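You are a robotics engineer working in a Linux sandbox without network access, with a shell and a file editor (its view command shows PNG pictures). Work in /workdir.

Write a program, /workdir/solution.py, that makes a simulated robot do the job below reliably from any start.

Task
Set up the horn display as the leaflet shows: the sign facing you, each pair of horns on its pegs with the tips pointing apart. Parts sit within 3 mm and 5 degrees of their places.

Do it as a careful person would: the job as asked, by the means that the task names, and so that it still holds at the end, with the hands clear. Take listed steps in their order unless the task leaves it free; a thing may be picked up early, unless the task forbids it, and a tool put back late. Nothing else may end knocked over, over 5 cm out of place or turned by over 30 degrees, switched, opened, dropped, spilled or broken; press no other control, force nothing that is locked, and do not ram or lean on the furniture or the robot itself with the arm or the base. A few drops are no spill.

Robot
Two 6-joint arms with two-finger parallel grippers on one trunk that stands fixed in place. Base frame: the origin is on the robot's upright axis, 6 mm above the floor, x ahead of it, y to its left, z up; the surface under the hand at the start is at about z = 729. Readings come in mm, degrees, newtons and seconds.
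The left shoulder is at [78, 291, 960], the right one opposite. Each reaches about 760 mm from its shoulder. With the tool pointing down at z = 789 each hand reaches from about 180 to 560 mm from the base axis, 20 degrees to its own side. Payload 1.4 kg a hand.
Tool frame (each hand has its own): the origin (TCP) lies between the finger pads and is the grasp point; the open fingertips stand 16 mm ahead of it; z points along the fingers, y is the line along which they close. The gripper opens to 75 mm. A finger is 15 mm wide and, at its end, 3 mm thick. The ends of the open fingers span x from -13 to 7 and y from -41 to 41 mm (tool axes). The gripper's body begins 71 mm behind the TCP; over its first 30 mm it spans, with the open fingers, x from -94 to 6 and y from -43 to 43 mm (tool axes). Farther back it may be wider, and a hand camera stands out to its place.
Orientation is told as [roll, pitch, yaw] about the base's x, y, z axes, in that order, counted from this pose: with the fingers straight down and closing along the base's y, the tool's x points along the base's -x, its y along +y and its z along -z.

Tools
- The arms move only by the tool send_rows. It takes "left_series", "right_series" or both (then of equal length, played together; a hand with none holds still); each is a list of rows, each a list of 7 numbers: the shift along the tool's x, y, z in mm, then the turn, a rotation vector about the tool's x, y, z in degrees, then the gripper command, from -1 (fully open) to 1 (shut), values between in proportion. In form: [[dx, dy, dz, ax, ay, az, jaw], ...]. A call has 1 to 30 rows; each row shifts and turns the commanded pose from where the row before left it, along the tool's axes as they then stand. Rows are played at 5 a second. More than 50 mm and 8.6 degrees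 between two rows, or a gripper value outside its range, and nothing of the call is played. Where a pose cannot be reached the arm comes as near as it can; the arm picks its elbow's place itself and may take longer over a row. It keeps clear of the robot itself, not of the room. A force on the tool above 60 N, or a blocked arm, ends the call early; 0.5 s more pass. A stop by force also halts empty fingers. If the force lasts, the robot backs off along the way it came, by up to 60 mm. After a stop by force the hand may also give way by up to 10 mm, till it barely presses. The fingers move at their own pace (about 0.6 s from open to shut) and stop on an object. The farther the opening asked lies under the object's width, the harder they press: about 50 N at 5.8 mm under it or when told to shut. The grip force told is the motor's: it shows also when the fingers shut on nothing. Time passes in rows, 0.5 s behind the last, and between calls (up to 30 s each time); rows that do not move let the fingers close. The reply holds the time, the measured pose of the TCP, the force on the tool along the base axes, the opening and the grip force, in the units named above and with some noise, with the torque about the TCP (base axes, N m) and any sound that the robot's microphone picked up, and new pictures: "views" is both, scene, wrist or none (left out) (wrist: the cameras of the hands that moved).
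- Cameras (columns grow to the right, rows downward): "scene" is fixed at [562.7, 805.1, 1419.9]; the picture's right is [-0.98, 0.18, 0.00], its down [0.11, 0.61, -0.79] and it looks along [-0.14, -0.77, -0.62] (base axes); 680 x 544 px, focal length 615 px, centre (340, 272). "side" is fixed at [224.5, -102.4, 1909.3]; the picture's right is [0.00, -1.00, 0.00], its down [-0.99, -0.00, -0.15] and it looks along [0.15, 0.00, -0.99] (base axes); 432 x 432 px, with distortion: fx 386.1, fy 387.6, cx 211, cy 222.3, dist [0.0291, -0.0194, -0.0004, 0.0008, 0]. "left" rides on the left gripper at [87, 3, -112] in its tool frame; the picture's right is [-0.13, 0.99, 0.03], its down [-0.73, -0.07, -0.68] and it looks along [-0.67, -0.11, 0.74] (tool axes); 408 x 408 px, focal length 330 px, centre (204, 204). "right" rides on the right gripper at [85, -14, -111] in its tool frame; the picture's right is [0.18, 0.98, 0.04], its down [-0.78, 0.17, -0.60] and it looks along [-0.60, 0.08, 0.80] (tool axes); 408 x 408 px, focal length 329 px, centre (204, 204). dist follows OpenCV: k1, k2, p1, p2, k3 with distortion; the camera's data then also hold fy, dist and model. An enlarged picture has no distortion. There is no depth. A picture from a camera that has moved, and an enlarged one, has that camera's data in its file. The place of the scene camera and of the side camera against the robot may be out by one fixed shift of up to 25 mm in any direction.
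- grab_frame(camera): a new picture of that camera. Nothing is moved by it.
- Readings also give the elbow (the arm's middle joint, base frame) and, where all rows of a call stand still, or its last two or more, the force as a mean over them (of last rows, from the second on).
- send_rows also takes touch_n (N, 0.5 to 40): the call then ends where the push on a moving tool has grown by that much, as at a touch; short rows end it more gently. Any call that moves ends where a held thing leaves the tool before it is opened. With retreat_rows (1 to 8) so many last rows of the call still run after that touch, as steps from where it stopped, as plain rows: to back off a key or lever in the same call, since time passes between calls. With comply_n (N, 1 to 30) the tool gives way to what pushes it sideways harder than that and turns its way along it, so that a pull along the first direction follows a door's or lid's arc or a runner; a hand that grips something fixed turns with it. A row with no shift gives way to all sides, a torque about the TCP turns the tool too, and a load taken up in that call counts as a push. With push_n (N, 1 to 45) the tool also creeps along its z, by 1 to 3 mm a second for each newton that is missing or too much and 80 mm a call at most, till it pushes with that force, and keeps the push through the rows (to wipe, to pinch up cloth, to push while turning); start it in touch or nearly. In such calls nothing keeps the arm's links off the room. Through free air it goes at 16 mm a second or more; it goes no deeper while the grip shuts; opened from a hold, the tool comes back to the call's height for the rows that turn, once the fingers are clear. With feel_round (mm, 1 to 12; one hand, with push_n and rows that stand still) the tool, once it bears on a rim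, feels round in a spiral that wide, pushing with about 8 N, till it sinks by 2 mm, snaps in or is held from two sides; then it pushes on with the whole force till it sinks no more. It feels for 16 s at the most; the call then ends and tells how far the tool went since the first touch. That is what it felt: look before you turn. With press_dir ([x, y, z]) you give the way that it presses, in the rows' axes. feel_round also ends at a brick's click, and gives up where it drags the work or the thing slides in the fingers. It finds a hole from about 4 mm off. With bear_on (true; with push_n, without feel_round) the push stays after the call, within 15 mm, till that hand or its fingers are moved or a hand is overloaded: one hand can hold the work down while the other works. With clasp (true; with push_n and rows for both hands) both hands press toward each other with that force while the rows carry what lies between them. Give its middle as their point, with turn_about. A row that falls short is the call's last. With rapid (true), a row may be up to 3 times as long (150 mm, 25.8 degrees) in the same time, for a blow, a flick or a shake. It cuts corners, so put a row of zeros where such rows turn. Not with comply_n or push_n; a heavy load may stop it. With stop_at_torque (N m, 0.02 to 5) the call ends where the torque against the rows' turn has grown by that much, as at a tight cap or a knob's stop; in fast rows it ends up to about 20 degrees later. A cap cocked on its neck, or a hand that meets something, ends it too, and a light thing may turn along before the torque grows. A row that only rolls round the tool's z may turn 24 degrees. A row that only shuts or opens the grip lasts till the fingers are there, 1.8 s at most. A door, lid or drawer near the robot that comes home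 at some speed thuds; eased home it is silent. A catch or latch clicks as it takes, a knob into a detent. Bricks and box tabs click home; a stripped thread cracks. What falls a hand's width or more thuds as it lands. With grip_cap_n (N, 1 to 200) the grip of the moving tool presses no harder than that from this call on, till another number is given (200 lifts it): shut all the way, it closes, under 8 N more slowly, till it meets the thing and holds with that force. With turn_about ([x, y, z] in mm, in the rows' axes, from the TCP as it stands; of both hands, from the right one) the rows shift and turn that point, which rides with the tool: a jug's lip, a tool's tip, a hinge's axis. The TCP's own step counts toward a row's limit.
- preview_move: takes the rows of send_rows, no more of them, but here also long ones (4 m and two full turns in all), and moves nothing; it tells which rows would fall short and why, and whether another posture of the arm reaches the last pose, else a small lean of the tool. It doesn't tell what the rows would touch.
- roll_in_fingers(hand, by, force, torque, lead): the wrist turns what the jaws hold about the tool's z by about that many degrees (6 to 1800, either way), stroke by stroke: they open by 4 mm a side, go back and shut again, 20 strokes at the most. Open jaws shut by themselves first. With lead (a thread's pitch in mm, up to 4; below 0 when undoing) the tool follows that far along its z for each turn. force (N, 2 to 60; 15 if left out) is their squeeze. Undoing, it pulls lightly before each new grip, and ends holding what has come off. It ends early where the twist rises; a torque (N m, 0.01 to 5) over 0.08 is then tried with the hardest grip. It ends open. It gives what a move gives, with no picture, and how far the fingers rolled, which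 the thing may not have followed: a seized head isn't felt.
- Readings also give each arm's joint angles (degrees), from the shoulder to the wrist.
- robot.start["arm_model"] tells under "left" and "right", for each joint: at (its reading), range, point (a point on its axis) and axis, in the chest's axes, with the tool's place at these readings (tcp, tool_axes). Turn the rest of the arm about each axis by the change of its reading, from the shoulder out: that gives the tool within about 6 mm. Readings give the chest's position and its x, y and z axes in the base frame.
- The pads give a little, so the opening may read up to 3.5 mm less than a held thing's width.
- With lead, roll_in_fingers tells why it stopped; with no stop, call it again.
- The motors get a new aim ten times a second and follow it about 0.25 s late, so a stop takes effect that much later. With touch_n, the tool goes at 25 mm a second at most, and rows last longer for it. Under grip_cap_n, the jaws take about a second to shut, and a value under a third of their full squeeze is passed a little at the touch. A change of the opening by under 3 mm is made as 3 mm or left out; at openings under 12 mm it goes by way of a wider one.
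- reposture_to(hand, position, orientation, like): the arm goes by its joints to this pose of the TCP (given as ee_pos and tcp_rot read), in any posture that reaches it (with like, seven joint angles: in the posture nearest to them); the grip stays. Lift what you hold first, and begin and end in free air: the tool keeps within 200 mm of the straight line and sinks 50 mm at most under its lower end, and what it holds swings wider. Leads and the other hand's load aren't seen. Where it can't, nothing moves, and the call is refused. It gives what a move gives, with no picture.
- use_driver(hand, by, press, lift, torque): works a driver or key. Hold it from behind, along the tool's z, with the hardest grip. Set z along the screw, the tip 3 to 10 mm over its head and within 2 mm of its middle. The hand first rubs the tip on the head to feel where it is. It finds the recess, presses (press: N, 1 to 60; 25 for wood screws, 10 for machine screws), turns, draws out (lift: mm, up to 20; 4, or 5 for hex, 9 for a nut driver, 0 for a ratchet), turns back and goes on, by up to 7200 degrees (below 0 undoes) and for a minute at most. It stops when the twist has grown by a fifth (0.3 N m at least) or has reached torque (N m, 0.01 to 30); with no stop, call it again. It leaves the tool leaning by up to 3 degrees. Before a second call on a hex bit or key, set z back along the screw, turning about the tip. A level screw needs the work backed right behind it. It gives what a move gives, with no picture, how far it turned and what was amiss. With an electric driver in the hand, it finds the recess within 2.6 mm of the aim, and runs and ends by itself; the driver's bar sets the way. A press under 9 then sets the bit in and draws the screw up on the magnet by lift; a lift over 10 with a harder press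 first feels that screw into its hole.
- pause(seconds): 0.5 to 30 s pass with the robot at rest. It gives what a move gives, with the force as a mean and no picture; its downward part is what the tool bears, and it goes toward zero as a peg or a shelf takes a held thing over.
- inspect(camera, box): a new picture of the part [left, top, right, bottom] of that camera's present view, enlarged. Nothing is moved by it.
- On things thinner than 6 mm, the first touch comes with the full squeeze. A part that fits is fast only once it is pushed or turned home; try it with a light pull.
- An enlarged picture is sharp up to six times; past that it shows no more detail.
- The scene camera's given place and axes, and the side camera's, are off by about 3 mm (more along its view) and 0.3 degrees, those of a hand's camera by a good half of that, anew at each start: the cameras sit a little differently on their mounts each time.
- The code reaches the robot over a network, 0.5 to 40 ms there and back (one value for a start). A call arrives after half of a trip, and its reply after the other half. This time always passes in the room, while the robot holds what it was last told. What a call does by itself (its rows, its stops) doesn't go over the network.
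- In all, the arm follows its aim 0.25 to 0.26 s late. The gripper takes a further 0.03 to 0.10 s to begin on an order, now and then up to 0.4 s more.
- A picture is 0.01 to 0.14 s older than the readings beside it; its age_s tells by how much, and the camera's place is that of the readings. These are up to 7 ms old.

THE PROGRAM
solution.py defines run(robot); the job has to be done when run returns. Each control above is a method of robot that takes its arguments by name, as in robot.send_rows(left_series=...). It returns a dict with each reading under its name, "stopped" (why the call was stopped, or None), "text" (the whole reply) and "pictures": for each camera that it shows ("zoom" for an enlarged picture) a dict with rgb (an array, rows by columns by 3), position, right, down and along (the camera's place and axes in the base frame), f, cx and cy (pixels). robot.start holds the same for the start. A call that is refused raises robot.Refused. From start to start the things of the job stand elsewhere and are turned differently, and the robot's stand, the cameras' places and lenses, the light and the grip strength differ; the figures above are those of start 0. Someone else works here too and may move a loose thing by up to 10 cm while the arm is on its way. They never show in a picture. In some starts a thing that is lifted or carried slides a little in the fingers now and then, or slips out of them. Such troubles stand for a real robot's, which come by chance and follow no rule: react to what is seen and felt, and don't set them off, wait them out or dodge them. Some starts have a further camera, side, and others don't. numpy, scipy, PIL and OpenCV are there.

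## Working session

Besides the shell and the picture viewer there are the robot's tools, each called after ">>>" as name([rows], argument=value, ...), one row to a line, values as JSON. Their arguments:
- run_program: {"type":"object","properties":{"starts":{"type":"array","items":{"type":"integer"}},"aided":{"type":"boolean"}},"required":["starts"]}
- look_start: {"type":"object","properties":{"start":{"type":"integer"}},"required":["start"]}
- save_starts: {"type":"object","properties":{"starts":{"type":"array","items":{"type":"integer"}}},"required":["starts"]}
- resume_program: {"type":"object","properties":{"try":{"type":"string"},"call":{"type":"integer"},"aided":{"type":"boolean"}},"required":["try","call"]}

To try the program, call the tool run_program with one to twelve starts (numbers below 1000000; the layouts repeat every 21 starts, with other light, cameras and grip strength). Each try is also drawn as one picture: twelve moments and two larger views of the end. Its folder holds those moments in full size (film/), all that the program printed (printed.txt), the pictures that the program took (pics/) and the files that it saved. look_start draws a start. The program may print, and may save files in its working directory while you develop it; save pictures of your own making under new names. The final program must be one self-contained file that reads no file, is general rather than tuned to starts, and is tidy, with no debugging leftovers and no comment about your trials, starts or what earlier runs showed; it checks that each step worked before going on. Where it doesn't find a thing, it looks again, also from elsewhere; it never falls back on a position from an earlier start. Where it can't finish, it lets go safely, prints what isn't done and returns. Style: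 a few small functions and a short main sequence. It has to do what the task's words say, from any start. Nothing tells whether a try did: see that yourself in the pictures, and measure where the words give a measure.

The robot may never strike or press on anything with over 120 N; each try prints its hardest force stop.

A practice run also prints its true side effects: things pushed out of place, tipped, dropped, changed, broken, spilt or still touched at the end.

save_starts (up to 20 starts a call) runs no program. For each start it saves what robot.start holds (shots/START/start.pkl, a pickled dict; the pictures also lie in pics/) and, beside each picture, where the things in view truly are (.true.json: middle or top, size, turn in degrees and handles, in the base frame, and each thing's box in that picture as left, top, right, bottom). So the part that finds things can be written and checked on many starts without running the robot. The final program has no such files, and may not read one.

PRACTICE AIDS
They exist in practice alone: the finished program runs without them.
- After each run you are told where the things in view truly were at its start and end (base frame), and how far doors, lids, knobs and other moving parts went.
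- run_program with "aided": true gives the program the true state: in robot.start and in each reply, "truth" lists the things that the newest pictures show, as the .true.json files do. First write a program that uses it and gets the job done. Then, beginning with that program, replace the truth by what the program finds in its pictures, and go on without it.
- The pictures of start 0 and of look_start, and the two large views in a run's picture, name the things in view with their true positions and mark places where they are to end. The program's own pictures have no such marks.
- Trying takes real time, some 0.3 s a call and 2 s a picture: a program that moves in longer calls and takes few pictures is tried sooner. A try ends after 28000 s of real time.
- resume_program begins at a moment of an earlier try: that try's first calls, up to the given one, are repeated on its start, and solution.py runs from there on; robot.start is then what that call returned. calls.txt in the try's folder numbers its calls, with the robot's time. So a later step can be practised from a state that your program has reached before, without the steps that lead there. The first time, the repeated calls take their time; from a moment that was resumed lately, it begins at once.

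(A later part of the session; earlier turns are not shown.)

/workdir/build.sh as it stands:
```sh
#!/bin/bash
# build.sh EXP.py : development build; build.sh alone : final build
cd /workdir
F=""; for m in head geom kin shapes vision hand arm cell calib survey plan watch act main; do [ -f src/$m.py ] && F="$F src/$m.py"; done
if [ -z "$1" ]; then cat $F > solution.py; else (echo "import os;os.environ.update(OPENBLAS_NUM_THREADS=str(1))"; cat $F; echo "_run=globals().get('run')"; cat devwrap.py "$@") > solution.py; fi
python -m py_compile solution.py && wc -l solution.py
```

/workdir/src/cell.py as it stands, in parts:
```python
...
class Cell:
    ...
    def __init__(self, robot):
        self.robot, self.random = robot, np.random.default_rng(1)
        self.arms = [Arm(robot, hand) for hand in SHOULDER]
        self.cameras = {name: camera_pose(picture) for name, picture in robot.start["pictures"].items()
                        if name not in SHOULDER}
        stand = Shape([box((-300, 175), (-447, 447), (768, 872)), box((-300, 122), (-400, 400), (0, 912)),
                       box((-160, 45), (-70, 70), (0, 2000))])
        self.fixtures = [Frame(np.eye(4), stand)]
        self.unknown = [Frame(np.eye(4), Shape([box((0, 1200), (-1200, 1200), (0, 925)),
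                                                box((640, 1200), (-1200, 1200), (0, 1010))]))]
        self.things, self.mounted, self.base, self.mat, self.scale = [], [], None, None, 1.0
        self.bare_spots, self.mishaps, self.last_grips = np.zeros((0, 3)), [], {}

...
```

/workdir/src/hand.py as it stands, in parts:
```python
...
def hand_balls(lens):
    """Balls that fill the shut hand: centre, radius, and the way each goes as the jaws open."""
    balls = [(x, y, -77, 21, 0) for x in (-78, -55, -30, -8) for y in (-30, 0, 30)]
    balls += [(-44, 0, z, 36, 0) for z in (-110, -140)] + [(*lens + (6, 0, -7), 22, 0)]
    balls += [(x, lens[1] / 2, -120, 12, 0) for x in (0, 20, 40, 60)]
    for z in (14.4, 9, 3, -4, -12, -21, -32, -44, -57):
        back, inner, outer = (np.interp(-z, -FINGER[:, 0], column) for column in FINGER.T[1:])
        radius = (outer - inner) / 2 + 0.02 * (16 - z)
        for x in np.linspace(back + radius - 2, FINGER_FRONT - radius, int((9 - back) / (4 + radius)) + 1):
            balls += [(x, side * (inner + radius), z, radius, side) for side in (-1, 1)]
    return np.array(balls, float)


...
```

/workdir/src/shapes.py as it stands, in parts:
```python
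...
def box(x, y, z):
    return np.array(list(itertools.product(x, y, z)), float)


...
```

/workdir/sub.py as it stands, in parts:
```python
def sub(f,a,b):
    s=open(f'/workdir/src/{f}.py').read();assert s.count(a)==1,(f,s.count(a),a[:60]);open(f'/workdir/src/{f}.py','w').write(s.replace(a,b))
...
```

```bash
cd /workdir && cat src/act.py src/main.py devwrap.py exp11.py
```

```text
# ---------------------------------------------------------------- handling the parts
# Heights over its seat at which a part may first touch, and below which it is caught in its joints.
TOUCH = {"side": 14.4, "shelf": 9.2, "sign": 32.2, "horn": 11.3}
CAUGHT = {"side": 11.5, "shelf": 6.7, "sign": 20.3, "horn": 8.0}
SQUEEZE = {"side": 35, "shelf": 35, "sign": 50, "horn": 20}


def ease(arm, T, pace=3.0, give=6.0, stride=9.0):
    """Go straight to a pose nearby; tells whether the way was free, and takes the push off if it was not."""
    start, lag = arm.tool.T, arm.lag
    way = T[:3, 3] - start[:3, 3]
    stops = between(start, T, np.linspace(0, 1, int(norm(way) / stride) + 2))
    for here, there in zip(stops, stops[1:]):
        arm.slide(arm.tool.T @ inv(here) @ there, pace)
        push = arm.lag - lag
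        log('   ease', there[:3, 3] - start[:3, 3], 'push', push, REC.last[arm.hand + '_ft_force'])
        if -push @ unit(way) > give or norm(push) > give + 5:
            arm.slide(pose(0.8 * push) @ arm.tool.T, 3)
            return False
    return True


def settle(arm, T, points=np.zeros((1, 3)), within=0.45):
    """Nudge the tool toward a pose, till some points that ride on it stand over their goals."""
    lag = arm.lag
    for nudge in range(20):
        miss = norm((apply(arm.tool.T, points) - apply(T, points)) * [1, 1, 0.4]).max()
        if max(miss, norm(offset(arm.tool.T, T)[3:]) / 1.5) < within + 0.03 * nudge:
            break
        if norm(arm.lag - lag) > 7:
            arm.slide(pose(arm.lag - lag) @ arm.tool.T, 3)
            raise Trouble(f"something is in the way of the {arm.hand} hand")
        arm.slide(between(arm.tool.T, T, 0.7), 3)
    log('  settle', nudge, miss, ft(arm))


def reachable(cell, arm, T):
    """The last pose on the straight way to T for which the arm has reach and room."""
    poses = between(arm.tool.T, T, np.linspace(0, 1, 11))
    postures, room = arm.reach(poses)
    gaps = arm.gaps(postures, arm.balls(postures, arm.opening), cell.fixtures + cell.other(arm).parts()).min(1)
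    return poses[np.append(((room > 1) & (gaps > min(gaps[0], 0) - 4))[1:], False).argmin()]


def take(cell, arm, thing, grip):
    """Close the hand on a thing that stands, lies or is held by the other hand."""
    sigma = loose(1, 0.7) if thing.kind != "horn" else np.r_[1, 1, 0.5, 0.1, 0.1, 1.5] if upright(thing) else loose(1.5, 4)
    arm.set_jaw(grip.width + SPARE[thing.kind])
    travel(cell, arm, arm.reach(thing.world @ grip.pose @ pose(-STAND_OFF * Z))[0])
    for back in (22, 0):
        gauge(cell, arm, thing, sigma)
        if not ease(arm, thing.world @ grip.pose @ pose(-back * Z), 6, stride=15):
            raise Trouble(f"something is in the way to the {thing.kind}")
    settle(arm, thing.world @ grip.pose, within=0.9)
    arm.set_jaw(0, grip_cap_n=SQUEEZE[thing.kind])
    arm.set_jaw(0)
    log('grip', arm.opening, grip.width, offset(thing.world @ grip.pose, arm.tool.T), ft(arm))
    if not grip.width - 4 < arm.opening < grip.width + 5:
        raise Trouble(f"the fingers missed the {thing.kind}")
    thing.attach(arm.tool)
    thing.T = pose(-(thing.T @ grip.pose)[1, 3] * Y) @ thing.T
    arm.held = thing


def pick(cell, arm, thing, grip):
    rest(cell, cell.other(arm))
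    take(cell, arm, thing, grip)
    if not ease(arm, reachable(cell, arm, pose(HOVER[thing.kind][2] * Z) @ arm.tool.T), 4, stride=14):
        let_go(cell, arm, SPARE[thing.kind])
        raise Trouble(f"the {thing.kind} is stuck")
    gauge(cell, arm, thing, SLIP)


def carry(cell, arm, T):
    """Take the held thing to a pose, and see shortly before it whether the thing has slid in the fingers."""
    thing, seat = arm.held, arm.held.T
    rest(cell, cell.other(arm))
    travel(cell, arm, arm.reach(T @ inv(seat))[0], 4)
    gauge(cell, arm, thing, SLIP)
    if abs(offset(inv(seat), inv(thing.T))).max() > 5:
        raise Trouble(f"the {thing.kind} has slid in the fingers")
    travel(cell, arm, arm.reach(T @ inv(thing.T))[0])


def let_go(cell, arm, spare):
    """Open the hand by so many mm, and draw it back as far as the arm's joints allow."""
    thing, arm.held = arm.held, None
    if thing and thing.parent is arm.tool:
        thing.attach(None)
    arm.set_jaw(arm.opening + spare)
    arm.slide(reachable(cell, arm, arm.tool.T @ pose(-STAND_OFF * Z)), 8)
    arm.locate(arm.modelled)


def heights(cell, thing, target):
    """How high the thing's two joints stand over their seats, in the kit's own scale."""
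    return (joints(cell, thing.kind, thing.world) - joints(cell, thing.kind, target))[:, 2] / cell.scale


def poise(cell, arm, T):
    """Bring the held thing to a pose nearby, its joints with care."""
    thing = arm.held
    ease(arm, T @ inv(thing.T))
    settle(arm, T @ inv(thing.T), joints(cell, thing.kind, thing.T))


def draw_into_notches(cell, arm, target):
    """Rest the leaning sign on the posts a little too far back, and draw it forward till it sinks in."""
    sign, back = arm.held, cell.base.T[:3, 0]
    poise(cell, arm, pose((TOUCH["sign"] * cell.scale + 2) * Z + 1.5 * back) @ target)
    if ease(arm, pose((POST_TOP - NOTCH_Z - 2.5 - heights(cell, sign, target).mean()) * Z) @ arm.tool.T, 3, 4.5, 7):
        arm.slide(pose(-4 * back - 1.5 * Z) @ arm.tool.T, 0.5)
        arm.slide(pose(2.5 * back - 2 * Z) @ arm.tool.T, 0.5)


def insert(cell, arm, target):
    """Lower the held thing till it is caught in its joints, measuring anew each time it misses them."""
    thing, touch = arm.held, TOUCH[arm.held.kind] * cell.scale
    for attempt in range(8):
        ease(arm, pose((touch + 4) * Z) @ target @ inv(thing.T))
        gauge(cell, arm, thing, SLIP / 2, target)
        lag = arm.lag
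        if thing.kind == "sign":
            draw_into_notches(cell, arm, target)
        else:
            aside = np.r_[cell.random.normal(0, 0.6, 2), 0] * (attempt > 1)
            poise(cell, arm, pose((touch + 2) * Z + aside) @ target)
            arm.slide(pose((CAUGHT[thing.kind] - 2 - heights(cell, thing, target).max()) * Z) @ arm.tool.T, 4)
        log('  plunged', attempt, arm.lag - lag, ft(arm))
        gauge(cell, arm, thing, SLIP / 2, target)
        if heights(cell, thing, target).max() < CAUGHT[thing.kind]:
            return
        arm.slide(pose((touch + 2 - heights(cell, thing, target).min() + (arm.lag - lag)[2]) * Z) @ arm.tool.T, 3)
    raise Trouble(f"the {thing.kind} did not go into its joints")


def release(cell, arm, place):
    """Let go of a thing in its place, and see how it sits there."""
    thing, tool, width = arm.held, arm.tool.T, arm.opening
    let_go(cell, arm, SPARE[thing.kind])
    thing.T = place
    share, = audit(cell, [thing])
    log('  AUDIT', share, offset(place, thing.T))
    if share < 0.4:
        raise Trouble(f"the {thing.kind} is not in its place")
    cell.last_grips = {thing: [grip_list([inv(thing.T) @ tool], [width - 1], [-2])]}
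    if sits(thing, place):
        thing.T = place
        cell.mounted.append(thing)


def mount(cell, arm, place, tilt):
    """Put the held thing in its place, as far home as the arm can follow it."""
    thing, target = arm.held, place @ tilt
    carry(cell, arm, pose(cell.base.T[:3, :3] @ HOVER[thing.kind]) @ target)
    gauge(cell, arm, thing, SLIP, target)
    insert(cell, arm, target)
    ease(arm, reachable(cell, arm, pose(heights(cell, thing, target).mean() * Z) @ place @ inv(thing.T)), 2)
    ease(arm, reachable(cell, arm, pose(-(heights(cell, thing, place).max() + 2.5) * Z) @ arm.tool.T), 2, 3, 7)
    log('  home', offset(place, thing.world), ft(arm))
    release(cell, arm, place)


def turn_on_peg(cell, arm, horn, grip, place):
    angle = wrap(heading(place) - heading(horn.T))
    rest(cell, cell.other(arm))
    take(cell, arm, horn, grip)
    T = horn.world @ turn(angle * Z) @ inv(horn.T)
    arm.slide(T, 3)
    release(cell, arm, place)


def hand_over(cell, giver, target, grip):
    thing, taker = giver.held, cell.other(giver)
    carry(cell, giver, target)
    take(cell, taker, thing, grip)
    let_go(cell, giver, SPARE[thing.kind])
    gauge(cell, taker, thing, SLIP)


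def set_down(cell, arm, spot, tilt):
    """Set the held thing on the bench, and let go when it bears on it."""
    thing, target = arm.held, spot @ tilt
    carry(cell, arm, pose(HOVER[thing.kind][2] * Z) @ target)
    ease(arm, pose(5 * Z) @ target @ inv(thing.T), 4)
    ease(arm, pose(-12 * Z) @ arm.tool.T, 2, 2.2, 2)
    log('  down', offset(target, thing.world))
    let_go(cell, arm, 2 * SPARE[thing.kind])
    thing.T = spot


def carry_out(cell, thing, move):
    log('==', move.how, move.cost, move.arm.hand, thing.kind, thing.colour, move.grip.pose[:3, 3], 10 * move.grip.pose[:3, 2], rotvec(move.grip.tilt))
    if move.how == "mount" and thing.kind == "horn" and not thing.parent and sits(thing, move.target, 25):
        return turn_on_peg(cell, move.arm, thing, move.grip, move.target)
    if not move.arm.held:
        pick(cell, move.arm, thing, move.grip)
    if move.how == "mount":
        mount(cell, move.arm, move.target, move.grip.tilt)
    elif move.how == "hand over":
        hand_over(cell, move.arm, move.target, move.next_grip)
    else:
        set_down(cell, move.arm, move.target, move.grip.tilt)
        look_for(cell, thing, 20)


# ---------------------------------------------------------------- the job
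Place = collections.namedtuple("Place", "name kind colour poses")


def places(cell, colours):
    """Where the parts belong on the base, in the leaflet's order."""
    def at(x, y, z, *headings):
        return pose(np.array([x, y, z]) * cell.scale, rot(np.outer(headings, Z)))

    levels = (0, STEP_Z[0] + SHELF_THICK, STEP_Z[1] + SHELF_THICK)
    found = [Place(f"{name} side", "side", "", at(SLOT_X, y, 0, 0)) for name, y in (("left", SLOT_Y), ("right", -SLOT_Y))]
    found += [Place(f"{name} shelf", "shelf", "", at(ROW_X[row], 0, levels[row], 0, 180)) for name, row in (("lower", 1), ("upper", 2))]
    found += [Place("sign", "sign", "", at(SLOT_X + NOTCH_X, 0, NOTCH_Z - SIGN_CUT, 0))]
    for row, peg in itertools.product((2, 1, 0), (0, 3, 1, 2)):
        colour = colours[2 * row + peg // 2]
        found.append(Place(f"{('left', 'right')[peg % 2]} {colour} horn", "horn", colour,
                           at(ROW_X[row], PEG_Y[peg], levels[row], (90, -90)[peg % 2])))
    return found


def occupant(cell, place):
    return next((thing for thing in cell.mounted if thing.kind == place.kind and sits(thing, cell.base.T @ place.poses)), None)


def recover(cell, thing):
    """After a failed step: free the hands, and find out where the base and the thing are now."""
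    for arm in cell.arms:
        cell.mishaps.append(arm.tool.T)
        with contextlib.suppress(Trouble):
            arm.set_jaw(arm.jaw)
            if arm.held and arm.opening > 3:
                ease(arm, reachable(cell, arm, pose(15 * Z) @ arm.tool.T))
            elif arm.jaw == 0 or clearance(carried(arm.tool.T, np.zeros((1, 4))), [thing]) < 20:
                let_go(cell, arm, SPARE[thing.kind] * (arm.jaw == 0))
    follow_base(cell)
    if thing in cell.things and not thing.parent:
        look_for(cell, thing, 110)


def choose(cell, place):
    """The part for a place, and the next move with it."""
    for look in range(2):
        things = [arm.held for arm in cell.arms if arm.held] or [
            thing for thing in cell.things if (thing.kind, thing.colour) == (place.kind, place.colour) and thing not in cell.mounted]
        goal = cell.base.T @ place.poses
        things = [thing for thing in things if norm(thing.world[:3, 3] - goal[0, :3, 3]) < 20] or things
        if things:
            return min(((thing, plan(cell, thing, goal)) for thing in things), key=lambda pair: pair[1].cost)
        if not look:
            find_again(cell, place.kind)
    return None, NO_MOVE


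def fill(cell, place):
    """Bring a fitting part to its place, move by move, and recover from those that fail."""
    for _ in range(12):
        if occupant(cell, place):
            return
        with contextlib.suppress(Trouble):
            thing, move = choose(cell, place)
            if not thing:
                break
            try:
                if move.arm:
                    carry_out(cell, thing, move)
                else: log('NO MOVE')
            except Trouble as trouble:
                log('TROUBLE', trouble)
                print(f"At the {place.name}: {trouble}.")
                recover(cell, thing)
    put_away(cell)


def put_away(cell):
    """Set down on the bench whatever a hand still holds."""
    for arm in cell.arms * 3:
        if arm.held:
            thing, grips = arm.held, grip_list([inv(arm.held.T)], [arm.opening], [0])
            stances = [poses for poses, _ in stances_of(thing.kind, thing.shape)]
            stances.append(resting(thing.shape, thing.world[None, :3, :3]))
            move = cheapest(dearer(plan_set_down(cell, thing, arm, grips, arm, grips, poses), 9 * rank)
                            for rank, poses in enumerate(stances))
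            with contextlib.suppress(Trouble):
                if move.arm:
                    carry_out(cell, thing, move)


def check_horns(cell, wanted):
    """Measure the mounted horns once more; those that are out of place count as loose again."""
    for side in (1, -1):
        filled = [(occupant(cell, place), place) for place in wanted
                  if place.kind == "horn" and side * place.poses[0, 1, 3] > 0 and occupant(cell, place)]
        for (horn, place), share in zip(filled, audit(cell, [horn for horn, _ in filled]) if filled else []):
            log('CHECK', place.name, share, offset(cell.base.T @ place.poses[0], horn.T))
            if share < 0.35 or not sits(horn, cell.base.T @ place.poses, 3.3):
                cell.mounted.remove(horn)
            else:
                horn.T = cell.base.T @ place.poses[0]


def assemble(cell, wanted):
    """Fill the places in their order, then check the horns and mend what is amiss."""
    for _ in range(3):
        for place in wanted:
            fill(cell, place)
            if place.kind != "horn" and not occupant(cell, place):
                break
        check_horns(cell, wanted)
        if all(occupant(cell, place) for place in wanted):
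            return


def run(robot):
    cell, wanted = Cell(robot), []
    try:
        wanted = places(cell, survey(cell))
        assemble(cell, wanted)
    except (Trouble, robot.Refused) as trouble:
        print(f"Giving up: {trouble}.")
    put_away(cell)
    for arm in cell.arms * 2:
        with contextlib.suppress(Trouble):
            rest(cell, arm)
    missing = [place.name for place in wanted if not occupant(cell, place)] if wanted else ["the whole display"]
    print(f"Not done: {', '.join(missing)}." if missing else "The display is set up.")

# ---- development wrapper: records every call so that the try can be replayed offline
import pickle as _pk, time as _tm, traceback as _tb, os as _os
cv2.setNumThreads(1)
np.set_printoptions(precision=1,suppress=True,linewidth=200)
_lf=None
def log(*a):
    global _lf
    if _lf is None: _lf=open('log.txt','w')
    print('[%d]'%REC.n,*[round(float(x),2) if isinstance(x,(float,np.floating)) else x for x in a],file=_lf,flush=True)
class Rec:
    def __init__(s,robot):
        s.robot=robot;s.start=robot.start;s.Refused=robot.Refused;s.n=0;s.f=open('rec.pkl','wb');_pk.dump(robot.start,s.f);s.last=robot.start;s.truth=robot.start.get('truth')
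    def __getattr__(s,name):
        def call(**k):
            try: r=getattr(s.robot,name)(**k)
            except s.Refused as e:
                _pk.dump((name,k,str(e)),s.f);s.f.flush();log('REFUSED',e);raise
            s.n+=1
            d=dict(r);d['pictures']={c:{**p,'rgb':cv2.imencode('.png',p['rgb'],[16,1])[1]} for c,p in r.get('pictures',{}).items()}
            _pk.dump((name,k,d),s.f);s.f.flush()
            if 'time_s' in r: s.last=r
            if r.get('truth'): s.truth=r['truth']
            return r
        return call
def run(robot):
    global REC
    REC=robot if type(robot).__name__=='Replay' else Rec(robot);t=_tm.time()
    try: main(REC)
    except Exception:
        if type(robot).__name__=='Replay': raise
        log(_tb.format_exc());print(_tb.format_exc()[-400:])
    import resource
    print('calls',REC.n,'real %.0f cpu %.0f MB %.0f'%(_tm.time()-t,_tm.process_time(),resource.getrusage(0).ru_maxrss/1e3))

def dump_state(cell,name,**extra):
    import sys,types
    def fr(f): return dict(T=f.T,kind=f.kind,colour=f.colour,parent=f.parent is not None,blocks=f.shape.blocks,edges=f.shape.edges)
    _pk.dump(dict(n=REC.n,scale=cell.scale,things=[fr(t) for t in cell.things],fixtures=[fr(t) for t in cell.fixtures],unknown=[fr(t) for t in cell.unknown],mounted=[cell.things.index(t) for t in cell.mounted],
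       cameras=cell.cameras,bare=cell.bare_spots,arms=[(a.flaws,a.mount,a.told_mount) for a in cell.arms],pics={k:{**p,'rgb':p['rgb']*0} for k,p in cell.robot.start['pictures'].items()},**extra),open(name,'wb'))
def load_state(robot,path):
    d=_pk.load(open(path,'rb'));robot.start=dict(robot.start,pictures=d['pics'])
    if 'left_ee_pos' not in robot.start: robot.start=dict(robot.pause(seconds=0.5),pictures=d['pics'])
    cell=Cell(robot);cell.scale=d['scale'];cell.cameras=d['cameras'];cell.bare_spots=d['bare']
    def fr(f):
        t=Frame(f['T'],cell.shape(f['kind']) if f['kind'] in('base',*KIT) else Shape(f['blocks'],f['edges']),cell.base if f['parent'] else None,f['kind']);t.colour=f['colour'];return t
    cell.things=[fr(f) for f in d['things']];cell.base=cell.things[0];cell.fixtures=[fr(f) for f in d['fixtures']];cell.mat=cell.fixtures[-1];cell.unknown=[fr(f) for f in d['unknown']];cell.mounted=[cell.things[i] for i in d['mounted']]
    for a,(a.flaws,a.mount,a.told_mount) in zip(cell.arms,d['arms']): a.sense(a.sensed);a.rest_toward(cell.base.middle)
    return cell,d
def ft(a): return 'F%s g%.1f/%.0f lag%s'%(REC.last[a.hand+'_ft_force'],a.opening,REC.last[a.hand+'_grasp_force'],(a.sensed[:3,3]-a.aim[:3,3]))
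def _draw(v,things,scene):
    im=np.ascontiguousarray((255*(v.rgb[...,::-1]/255)**.7).astype('u1'))
    for t in things:
        W=t.world;P=apply(W,t.shape.outline(apply(inv(W),v.eye))[:,:3]);P=P[v.sees(P,scene if t in scene else [t,*scene],t)]
        for u in v.project(P): cv2.circle(im,tuple(np.round(u*16).astype(int)),18,(255,255,0) if t is things[0] else (0,255,0),-1,cv2.LINE_AA,4)
    return cv2.resize(im,(im.shape[1]*408//im.shape[0],408),interpolation=cv2.INTER_AREA)
def show(views,things,cell):
    if not views: return
    ims=[_draw(v,things,cell.things) for v in views];ims=[np.pad(i,((0,0),(0,max(0,408-i.shape[1])),(0,0)))[:,(max(i.shape[1],408)-408)//2:][:,:408] for i in ims]
    k=3 if len(ims)!=4 else 4;ims+=[ims[0]*0]*(-len(ims)%k if len(ims)>k else 0)
    d='/workdir/tmp/dbg' if type(REC).__name__=='Replay' else 'dbg';_os.makedirs(d,exist_ok=True)
    cv2.imwrite(d+'/%04d.jpg'%REC.n,np.vstack([np.hstack(ims[i:i+k]) for i in range(0,len(ims),k)]))
def judge(robot,colours):
    """aided runs only: true errors of the mounted parts"""
    T={}
    for c in robot.start['pictures']:
        for t in robot.grab_frame(camera=c).get('truth') or []: T[t['name'],tuple(t['centre'])]=t
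    T=list(T.values());sd=sorted([t for t in T if 'side' in t['name']],key=lambda t:-t['centre'][1])
    if len(sd)<2: return
    _pk.dump(T,open('end.pkl','wb'))
    a,b=(np.array(t['centre']) for t in sd);s=norm(a-b)/2/SLOT_Y;h=np.degrees(np.arctan2(*(a-b)[1::-1]))-90
    B=pose((a+b)/2,rot(Z*h))@pose(-s*np.array([SLOT_X,0,64.8]));o=[]
    class C: base=Frame(B);scale=s
    for P in places(C,colours):
        P=P._replace(poses=B@P.poses);c=apply(P.poses[0],s*np.array({'side':Z*64.8,'shelf':Z*0.9,'sign':Z*36,'horn':[3.9,0,32.6]}[P.kind]))
        L=[t for t in T if P.kind in t['name'] and P.colour in t['name']]
        if not L: o.append('?');continue
        t=min(L,key=lambda t:norm(t['centre']-c));y=wrap(t['yaw']+90-heading(P.poses[0]));y=wrap(2*y)/2 if P.kind=='shelf' else y
        o.append('%.0f/%.0f'%(norm(t['centre']-c),y)+('t%d'%t['tilt'])*(t['tilt']>0))
    print('TRUE',*o)
_survey,_fill,_Cell=survey,fill,Cell
DEV={}
def Cell(robot):
    global cell
    if robot.start.get('time_s',1)>0.5:
        globals()['Cell']=_Cell;cell,d=load_state(robot,open('/workdir/resume.txt').read().split()[0]);DEV['colours']=d['colours'];REC.n=d['n'] if type(REC).__name__!='Replay' else 0
    else: cell=_Cell(robot)
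    return cell
def survey(cell):
    if 'colours' not in DEV: DEV['colours']=_survey(cell)
    return DEV['colours']
def fill(cell,P):
    if occupant(cell,P): return
    cell.robot.pause(seconds=0.5);dump_state(cell,'state%d.pkl'%REC.n,colours=DEV['colours']);log('#####',P.name,REC.last['time_s'])
    DEV['k']=DEV.get('k',0)+1
    if DEV['k']>COUNT or _os.path.exists('/workdir/STOP') and type(REC).__name__!='Replay': raise Trouble('dev stop')
    _fill(cell,P)
def main(robot):
    _run(robot)
    if 'colours' in DEV and robot.truth: judge(robot,DEV['colours'])
COUNT=19
```

```bash
cd /workdir && cat p6.sh t6.py sub.py lg.sh dm.py selfdata.py; ls runs; ls STOP resume.txt; df -h /workdir | tail -1
```

```text
(python t6.py 0 1 2 3 4 5 6 7 8 9 10 > tmp/p1.txt 2>&1 & python t6.py 11 12 13 14 15 16 17 18 19 20 > tmp/p2.txt 2>&1; wait); cat tmp/p1.txt tmp/p2.txt
# offline planner test on the true layouts
from dev import *
def fake_cell(i):
    r=Fake(i);c=Cell(r);T=truth(i);B,c.scale=true_base(T);s=c.scale
    c.base=Frame(B,c.shape('base'),kind='base');c.things=[c.base]+true_things(T)
    furnish(c);c.mounted=[c.base]
    c.things.append(Frame(B@pose((140,0,-26),rot(-Y*60)),leaflet_shape(),kind='leaflet'))
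    c.unknown=[stand_under(t,c.mat.world[2,3]) for t in c.things if t.kind in('shelf','sign','side')]
    for t in c.things:
        if t.kind=='horn' and t.tilt>20:
            L=lying(t.shape);t.T=pose(c.grounded(t.middle[None])[0],rot(Z*c.random.uniform(0,360)))@L[abs(np.degrees(np.arccos(L[:,2,2]))-t.tilt).argmin()]
    sp=c.grounded(apply(B, box(range(-215, 100, 15), range(-480, 481, 15), [0])));pa=sp[:,None]+circle(Z,24,20)[:,:3]
    c.bare_spots=sp[(np.ptp(c.grounded(pa)[...,2],axis=1)==0)&(clearance(np.insert(sp,3,20,1)[:,None],c.unknown)>0)]
    return c
if __name__=='__main__':
  for i in map(int,sys.argv[1:]):
    c=fake_cell(i);t0=time.time();out=[]
    for a in c.arms: a.rest_toward(c.base.middle);rest(c,a)
    for P in places(c,['white','blue','gold','green','black','red'])[:int(os.environ.get('N',99))]:
        P=P._replace(poses=c.base.T@P.poses);opts=[t for t in c.things if t.kind==P.kind and t not in c.mounted and (P.kind!='horn' or t.colour==P.colour)]
        if not opts: continue
        m,t=min(((plan(c,t,P.poses),t) for t in opts),key=lambda x:x[0].cost);o=P.kind[:3]*(P.kind!='horn')+'_'*int(t.T[2,2]<.9)
        for k in range(5):
            if m.cost==np.inf: o+='FAIL%s'%t.middle[:2].round();break
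            o+='%s%s%.0f'%(m.arm.hand[0].upper(),m.how[0].replace('m',''),m.cost);t.parent=None;t.T=m.target;m.arm.held=None
            if m.how=='mount':
                if t.kind=='sign' or P.name=='upper shelf':
                    g=m.grip;T=m.target@g.tilt@g.pose;q,st=solve_arm(m.arm.hand,pose(Z*42)@T)
                    o+='(y%.0f p%.0f t%.0f st%.0f q5 %.0f)'%((g.pose@[0,0,4,1])[1],np.degrees(np.arccos(-g.pose[2,2])),-rotvec(g.tilt)[1],st,q[4])
                if t.kind=='shelf' and m.grip.width<20: o+='f'
                break
            if m.how=='hand over':
                b=c.other(m.arm);b.held=t;b.opening=m.next_grip.width;t.parent=b.tool;t.T=inv(m.next_grip.pose)
            m=plan(c,t,P.poses)
        for a in c.arms: a.held=None
        t.parent=None;t.T=P.poses[0];c.mounted.append(t);out.append(o)
    print(i,' '.join(out),'t%.0f'%(time.time()-t0),flush=True)
def sub(f,a,b):
    s=open(f'/workdir/src/{f}.py').read();assert s.count(a)==1,(f,s.count(a),a[:60]);open(f'/workdir/src/{f}.py','w').write(s.replace(a,b))
def subdef(f,name,new):
    """replace a top-level def"""
    import re
    s=open(f'/workdir/src/{f}.py').read();m=re.search(r'^def %s\(.*?(?=\n\n\n|\Z)'%name,s,re.S|re.M);assert m,name
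    open(f'/workdir/src/{f}.py','w').write((s[:m.start()]+new.strip('\n')+s[m.end():] if new else s[:m.start()]+s[m.end()+3:]).rstrip('\n')+'\n')
# lg.sh RUN FROM TO [exclude-regex]
awk -v a=$2 -v b=$3 '{n=substr($1,2)+0} n>=a&&n<=b' runs/$1/log.txt | grep -v -E "${4:-NOTHING}" | sed -E 's/\.0\b//g; s/\. /  /g; s/\.\]/]/g; s/, /,/g; s/\[ +/[/g; s/ +/ /g; s/\b0\././g' | cut -c1-150
# dm.py DIR n n n.. : pack debug pictures into tmp/m.png
import cv2,numpy as np,sys,os
d=sys.argv[1];d='tmp/dbg' if d=='-' else f'runs/{d}/dbg'
if os.path.exists('tmp/m.png'): os.remove('tmp/m.png')
tiles=[]
for n in sys.argv[2:]:
    im=cv2.imread(d+'/%04d.jpg'%int(n))
    for y in range(0,im.shape[0],408):
        for x in range(0,im.shape[1],408):
            t=im[y:y+408,x:x+408].copy()
            if t.mean()>3: cv2.putText(t,n,(3,16),0,.55,(0,0,255),2);tiles.append(t)
k=3 if len(tiles)<10 and len(tiles) not in(4,7,8) else 4;k=min(k,len(tiles));tiles+=[tiles[0]*0]*(-len(tiles)%k)
im=np.vstack([np.hstack(tiles[i:i+k]) for i in range(0,len(tiles),k)])
if k==4: im=cv2.resize(im,None,fx=.8,fy=.8,interpolation=cv2.INTER_AREA)
cv2.imwrite('tmp/m.png',im)
from dev import *
import re
FREE={'left':[],'right':[]};HIT={'left':[],'right':[]};why=collections.Counter()
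for run in ('018_start2','018_start7'):
  for h,a,q,b,t in pickle.load(open(f'runs/{run}/prev.pkl','rb')):
    Q=np.linspace(a,q,31);m=re.search(r'\(row (\d+): ([^;]*)',t)
    if not m:
        why[t[:25]]+=1
        if 'every row' in t: FREE[h].append(q)
        continue
    k=int(m.group(1));why[m.group(2)[:40]]+=1
    if 'body' in m.group(2): FREE[h].append(Q[k-1]);HIT[h].append(Q[k])
for D in (FREE,HIT):
    for h in D: D[h]=np.array(D[h])
003_start1
004_start1
005_start4
006_start10
006_start3
006_start4
007_start0
007_start18
008_start0
008_start16
009_start0
009_start12
009_start13
009_start14
009_start16
009_start18
009_start6
009_start7
010_start0
010_start1
010_start2
010_start3
011_start2
012_start2
013_start2
014_start2
015_start2
016_start14
016_start2
016_start5
016_start7
017_start1
018_start2
018_start7
019_start2
/dev/vda        252G  3.5G   78G   5% /ls: cannot access 'STOP': No such file or directory
ls: cannot access 'resume.txt': No such file or directory
```

```bash
cd /workdir && cat > tmp/a.py <<'E'
from sub import *
sub('hand',"[(x, y, -77, 21, 0) for x in (-78, -55, -30, -8) for y in (-30, 0, 30)]","[(x, y, -81, 19, 0) for x in (-79, -56, -32, -9) for y in (-27, 0, 27)]")
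sub('cell',"box((-300, 175), (-447, 447), (768, 872))","box((-300, 171), (-445, 445), (770, 870))")
E
python - < tmp/a.py && bash build.sh exp11.py && N=5 python t6.py 8 6
```

```text
2185 solution.py
8 sidR4 sidR4 sheR1 sheFAIL[ 216. -345.] sigR1(y-12 p18 t6 st80 q5 17) t7
6 sidRh4L0 sidRh6Lh4R0 sheR2 sheR7(y32 p20 t-8 st5 q5 15) sigLh26R7(y-98 p60 t10 st7 q5 60) t10
```

>>> run_program(starts=[2,7,5,14], aided=true)

```text
start 2: the program ran to its end; ended at 320 s after 348 calls; force stops 0; side effects: the hand isn't clear of ds side0; picture: runs/020_start2/film.png
truly, at the start (base frame, mm): stepped side middle [506.0, 3.0, 823.0], turned 84.0 degrees; peg shelf middle [320.0, -6.0, 763.0], turned 84.0 degrees; stepped side middle [457.0, -386.0, 823.0], turned 87.0 degrees; peg shelf middle [288.0, -323.0, 763.0], turned -96.0 degrees; stall sign middle [358.0, -170.0, 781.0], turned 84.0 degrees; black stall horn middle [339.0, -444.0, 777.0], turned -34.0 degrees; black stall horn middle [399.0, -434.0, 777.0], turned -108.0 degrees; red stall horn middle [377.0, -602.0, 767.0], turned 113.0 degrees; red stall horn middle [412.0, 249.0, 767.0], turned -92.0 degrees; blue stall horn middle [329.0, 185.0, 777.0], turned -119.0 degrees; blue stall horn middle [391.0, 6.0, 777.0], turned -117.0 degrees; green stall horn middle [557.0, 127.0, 777.0], turned 3.0 degrees; green stall horn middle [528.0, -519.0, 777.0], turned -106.0 degrees; white stall horn middle [363.0, -511.0, 777.0], turned -140.0 degrees; white stall horn middle [456.0, 116.0, 777.0], turned -164.0 degrees; gold stall horn middle [549.0, 188.0, 777.0], turned -160.0 degrees
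truly, at the end (base frame, mm): stepped side middle [517.0, -62.0, 827.0], turned -96.0 degrees; peg shelf middle [320.0, -6.0, 763.0], turned 84.0 degrees; stepped side middle [457.0, -386.0, 823.0], turned 87.0 degrees; peg shelf middle [288.0, -323.0, 763.0], turned -96.0 degrees; stall sign middle [358.0, -170.0, 781.0], turned 84.0 degrees; black stall horn middle [339.0, -444.0, 777.0], turned -34.0 degrees; black stall horn middle [399.0, -434.0, 777.0], turned -108.0 degrees; red stall horn middle [377.0, -602.0, 767.0], turned 113.0 degrees; red stall horn middle [412.0, 249.0, 767.0], turned -92.0 degrees; blue stall horn middle [329.0, 185.0, 777.0], turned -119.0 degrees; blue stall horn middle [391.0, 6.0, 777.0], turned -117.0 degrees; green stall horn middle [557.0, 127.0, 777.0], turned 3.0 degrees; green stall horn middle [528.0, -519.0, 777.0], turned -106.0 degrees; white stall horn middle [363.0, -511.0, 777.0], turned -140.0 degrees; white stall horn middle [456.0, 116.0, 777.0], turned -164.0 degrees; gold stall horn middle [549.0, 188.0, 777.0], turned -160.0 degrees
At the left side: there is no room for the arm.
At the left side: there is no room for the arm.
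At the left side: there is no room for the arm.
At the left side: there is no room for the arm.
At the left side: the side did not go into its joints.
ll, thing, thing.T))[0])
                  ~~~~~~~^^^^^^^^^^^^^^^^^^^^^^^^^^^^^^^^^^^^^^^^^^^^^^^^^^^^^^^^^^^^^^^^^^^^^^^^^^^^^^^^^^^^^^^^^^^
  File "solution.py", line 1695, in measure
    share = fit(views, [thing, *boards], {**free, seat: wider / 3}, scene, 1)[0, 0]
                                                        ~~~~~~^~~
TypeError: unsupported operand type(s) for /: 'tuple' and 'int'

calls 348 real 410 cpu 55 MB 184

start 7: the program ran to its end; ended at 251 s after 202 calls; force stops 0; side effects: none; picture: runs/020_start7/film.png
truly, at the start (base frame, mm): stepped side middle [481.0, 327.0, 830.0], turned 101.0 degrees; peg shelf middle [288.0, 263.0, 768.0], turned 104.0 degrees; stepped side middle [554.0, -50.0, 830.0], turned -79.0 degrees; peg shelf middle [355.0, -65.0, 768.0], turned 104.0 degrees; stall sign middle [387.0, 113.0, 787.0], turned 101.0 degrees; black stall horn middle [559.0, 399.0, 783.0], turned -56.0 degrees; black stall horn middle [655.0, -121.0, 783.0], turned -22.0 degrees; gold stall horn middle [368.0, 416.0, 783.0], turned -27.0 degrees; gold stall horn middle [539.0, -106.0, 783.0], turned -109.0 degrees; red stall horn middle [356.0, 482.0, 783.0], turned 172.0 degrees; red stall horn middle [273.0, 440.0, 783.0], turned -21.0 degrees; green stall horn middle [450.0, 504.0, 783.0], turned -145.0 degrees; green stall horn middle [353.0, 286.0, 783.0], turned 105.0 degrees; white stall horn middle [674.0, -274.0, 773.0], turned 167.0 degrees; white stall horn middle [486.0, -296.0, 773.0], turned 110.0 degrees; blue stall horn middle [640.0, -184.0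, 783.0], turned 106.0 degrees
truly, at the end (base frame, mm): stepped side middle [481.0, 327.0, 830.0], turned 101.0 degrees; peg shelf middle [288.0, 263.0, 768.0], turned 104.0 degrees; stepped side middle [511.0, 266.0, 835.0], turned -79.0 degrees; peg shelf middle [355.0, -65.0, 768.0], turned 104.0 degrees; stall sign middle [387.0, 113.0, 787.0], turned 101.0 degrees; black stall horn middle [559.0, 399.0, 783.0], turned -56.0 degrees; black stall horn middle [655.0, -121.0, 783.0], turned -22.0 degrees; gold stall horn middle [368.0, 416.0, 783.0], turned -27.0 degrees; gold stall horn middle [539.0, -106.0, 783.0], turned -109.0 degrees; red stall horn middle [356.0, 482.0, 783.0], turned 172.0 degrees; red stall horn middle [273.0, 440.0, 783.0], turned -21.0 degrees; green stall horn middle [450.0, 504.0, 783.0], turned -145.0 degrees; green stall horn middle [353.0, 286.0, 783.0], turned 105.0 degrees; white stall horn middle [674.0, -274.0, 773.0], turned 167.0 degrees; white stall horn middle [486.0, -296.0, 773.0], turned 110.0 degrees; blue stall horn middle [640.0, -184.0, 783.0], turned 106.0 degrees
ll, thing, thing.T))[0])
                  ~~~~~~~^^^^^^^^^^^^^^^^^^^^^^^^^^^^^^^^^^^^^^^^^^^^^^^^^^^^^^^^^^^^^^^^^^^^^^^^^^^^^^^^^^^^^^^^^^^
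  File "solution.py", line 1695, in measure
    share = fit(views, [thing, *boards], {**free, seat: wider / 3}, scene, 1)[0, 0]
                                                        ~~~~~~^~~
TypeError: unsupported operand type(s) for /: 'tuple' and 'int'

calls 202 real 302 cpu 49 MB 185

start 5: the program ran to its end; ended at 235 s after 166 calls; force stops 0; side effects: none; picture: runs/020_start5/film.png
truly, at the start (base frame, mm): stepped side middle [508.0, -9.0, 823.0], turned 80.0 degrees; peg shelf middle [318.0, -4.0, 762.0], turned 80.0 degrees; stepped side middle [420.0, -408.0, 823.0], turned 88.0 degrees; peg shelf middle [260.0, -323.0, 762.0], turned 80.0 degrees; stall sign middle [344.0, -173.0, 780.0], turned 80.0 degrees; black stall horn middle [374.0, 170.0, 777.0], turned 18.0 degrees; black stall horn middle [445.0, -621.0, 767.0], turned -34.0 degrees; red stall horn middle [494.0, -542.0, 777.0], turned 59.0 degrees; red stall horn middle [212.0, -528.0, 777.0], turned 130.0 degrees; blue stall horn middle [365.0, -577.0, 777.0], turned -16.0 degrees; blue stall horn middle [398.0, 37.0, 777.0], turned -26.0 degrees; green stall horn middle [317.0, -345.0, 777.0], turned -164.0 degrees; green stall horn middle [593.0, 267.0, 745.0], turned -178.0 degrees; white stall horn middle [519.0, 179.0, 777.0], turned 169.0 degrees; white stall horn middle [430.0, 190.0, 777.0], turned 84.0 degrees; gold stall horn middle [305.0, -447.0, 777.0], turned -88.0 degrees
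truly, at the end (base frame, mm): stepped side middle [508.0, -9.0, 823.0], turned 80.0 degrees; peg shelf middle [318.0, -4.0, 762.0], turned 80.0 degrees; stepped side middle [513.0, -76.0, 828.0], turned -100.0 degrees; peg shelf middle [260.0, -323.0, 762.0], turned 80.0 degrees; stall sign middle [344.0, -173.0, 780.0], turned 80.0 degrees; black stall horn middle [374.0, 170.0, 777.0], turned 18.0 degrees; black stall horn middle [445.0, -621.0, 767.0], turned -34.0 degrees; red stall horn middle [494.0, -542.0, 777.0], turned 59.0 degrees; red stall horn middle [212.0, -528.0, 777.0], turned 130.0 degrees; blue stall horn middle [365.0, -577.0, 777.0], turned -16.0 degrees; blue stall horn middle [398.0, 37.0, 777.0], turned -26.0 degrees; green stall horn middle [317.0, -345.0, 777.0], turned -164.0 degrees; green stall horn middle [593.0, 267.0, 745.0], turned -178.0 degrees; white stall horn middle [519.0, 179.0, 777.0], turned 169.0 degrees; white stall horn middle [430.0, 190.0, 777.0], turned 84.0 degrees; gold stall horn middle [305.0, -447.0, 777.0], turned -88.0 degrees
ll, thing, thing.T))[0])
                  ~~~~~~~^^^^^^^^^^^^^^^^^^^^^^^^^^^^^^^^^^^^^^^^^^^^^^^^^^^^^^^^^^^^^^^^^^^^^^^^^^^^^^^^^^^^^^^^^^^
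  File "solution.py", line 1695, in measure
    share = fit(views, [thing, *boards], {**free, seat: wider / 3}, scene, 1)[0, 0]
                                                        ~~~~~~^~~
TypeError: unsupported operand type(s) for /: 'tuple' and 'int'

calls 166 real 289 cpu 63 MB 194

start 14: the program ran to its end; ended at 317 s after 245 calls; force stops 0; side effects: the hand isn't clear of ds side0; picture: runs/020_start14/film.png
truly, at the start (base frame, mm): stepped side middle [550.0, 170.0, 823.0], turned 90.0 degrees; peg shelf middle [345.0, 155.0, 759.0], turned 93.0 degrees; stepped side middle [568.0, -199.0, 823.0], turned 92.0 degrees; peg shelf middle [357.0, -168.0, 759.0], turned 98.0 degrees; stall sign middle [422.0, -5.0, 778.0], turned 92.0 degrees; black stall horn middle [702.0, 395.0, 741.0], turned 115.0 degrees; black stall horn middle [346.0, 374.0, 774.0], turned -41.0 degrees; gold stall horn middle [387.0, -385.0, 774.0], turned -87.0 degrees; gold stall horn middle [497.0, -407.0, 774.0], turned 64.0 degrees; red stall horn middle [561.0, 253.0, 774.0], turned 171.0 degrees; red stall horn middle [484.0, 390.0, 774.0], turned 72.0 degrees; green stall horn middle [521.0, -361.0, 774.0], turned -140.0 degrees; green stall horn middle [588.0, -313.0, 774.0], turned 134.0 degrees; white stall horn middle [612.0, 361.0, 774.0], turned -75.0 degrees; white stall horn middle [452.0, -238.0, 774.0], turned 84.0 degrees; blue stall horn middle [747.0, -391.0, 741.0], turned 119.0 degrees
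truly, at the end (base frame, mm): stepped side middle [574.0, 132.0, 828.0], turned -88.0 degrees; peg shelf middle [345.0, 155.0, 759.0], turned 93.0 degrees; stepped side middle [568.0, -199.0, 823.0], turned 92.0 degrees; peg shelf middle [357.0, -168.0, 759.0], turned 98.0 degrees; stall sign middle [422.0, -5.0, 778.0], turned 92.0 degrees; black stall horn middle [702.0, 395.0, 741.0], turned 115.0 degrees; black stall horn middle [346.0, 374.0, 774.0], turned -41.0 degrees; gold stall horn middle [387.0, -385.0, 774.0], turned -87.0 degrees; gold stall horn middle [497.0, -407.0, 774.0], turned 64.0 degrees; red stall horn middle [561.0, 253.0, 774.0], turned 171.0 degrees; red stall horn middle [484.0, 390.0, 774.0], turned 72.0 degrees; green stall horn middle [521.0, -361.0, 774.0], turned -140.0 degrees; green stall horn middle [588.0, -313.0, 774.0], turned 134.0 degrees; white stall horn middle [612.0, 361.0, 774.0], turned -75.0 degrees; white stall horn middle [452.0, -238.0, 774.0], turned 84.0 degrees; blue stall horn middle [747.0, -391.0, 741.0], turned 119.0 degrees
At the left side: the place for the side is not where it should be.
At the left side: the place for the side is not where it should be.
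ll, thing, thing.T))[0])
                  ~~~~~~~^^^^^^^^^^^^^^^^^^^^^^^^^^^^^^^^^^^^^^^^^^^^^^^^^^^^^^^^^^^^^^^^^^^^^^^^^^^^^^^^^^^^^^^^^^^
  File "solution.py", line 1695, in measure
    share = fit(views, [thing, *boards], {**free, seat: wider / 3}, scene, 1)[0, 0]
                                                        ~~~~~~^~~
TypeError: unsupported operand type(s) for /: 'tuple' and 'int'

calls 245 real 380 cpu 66 MB 195
```

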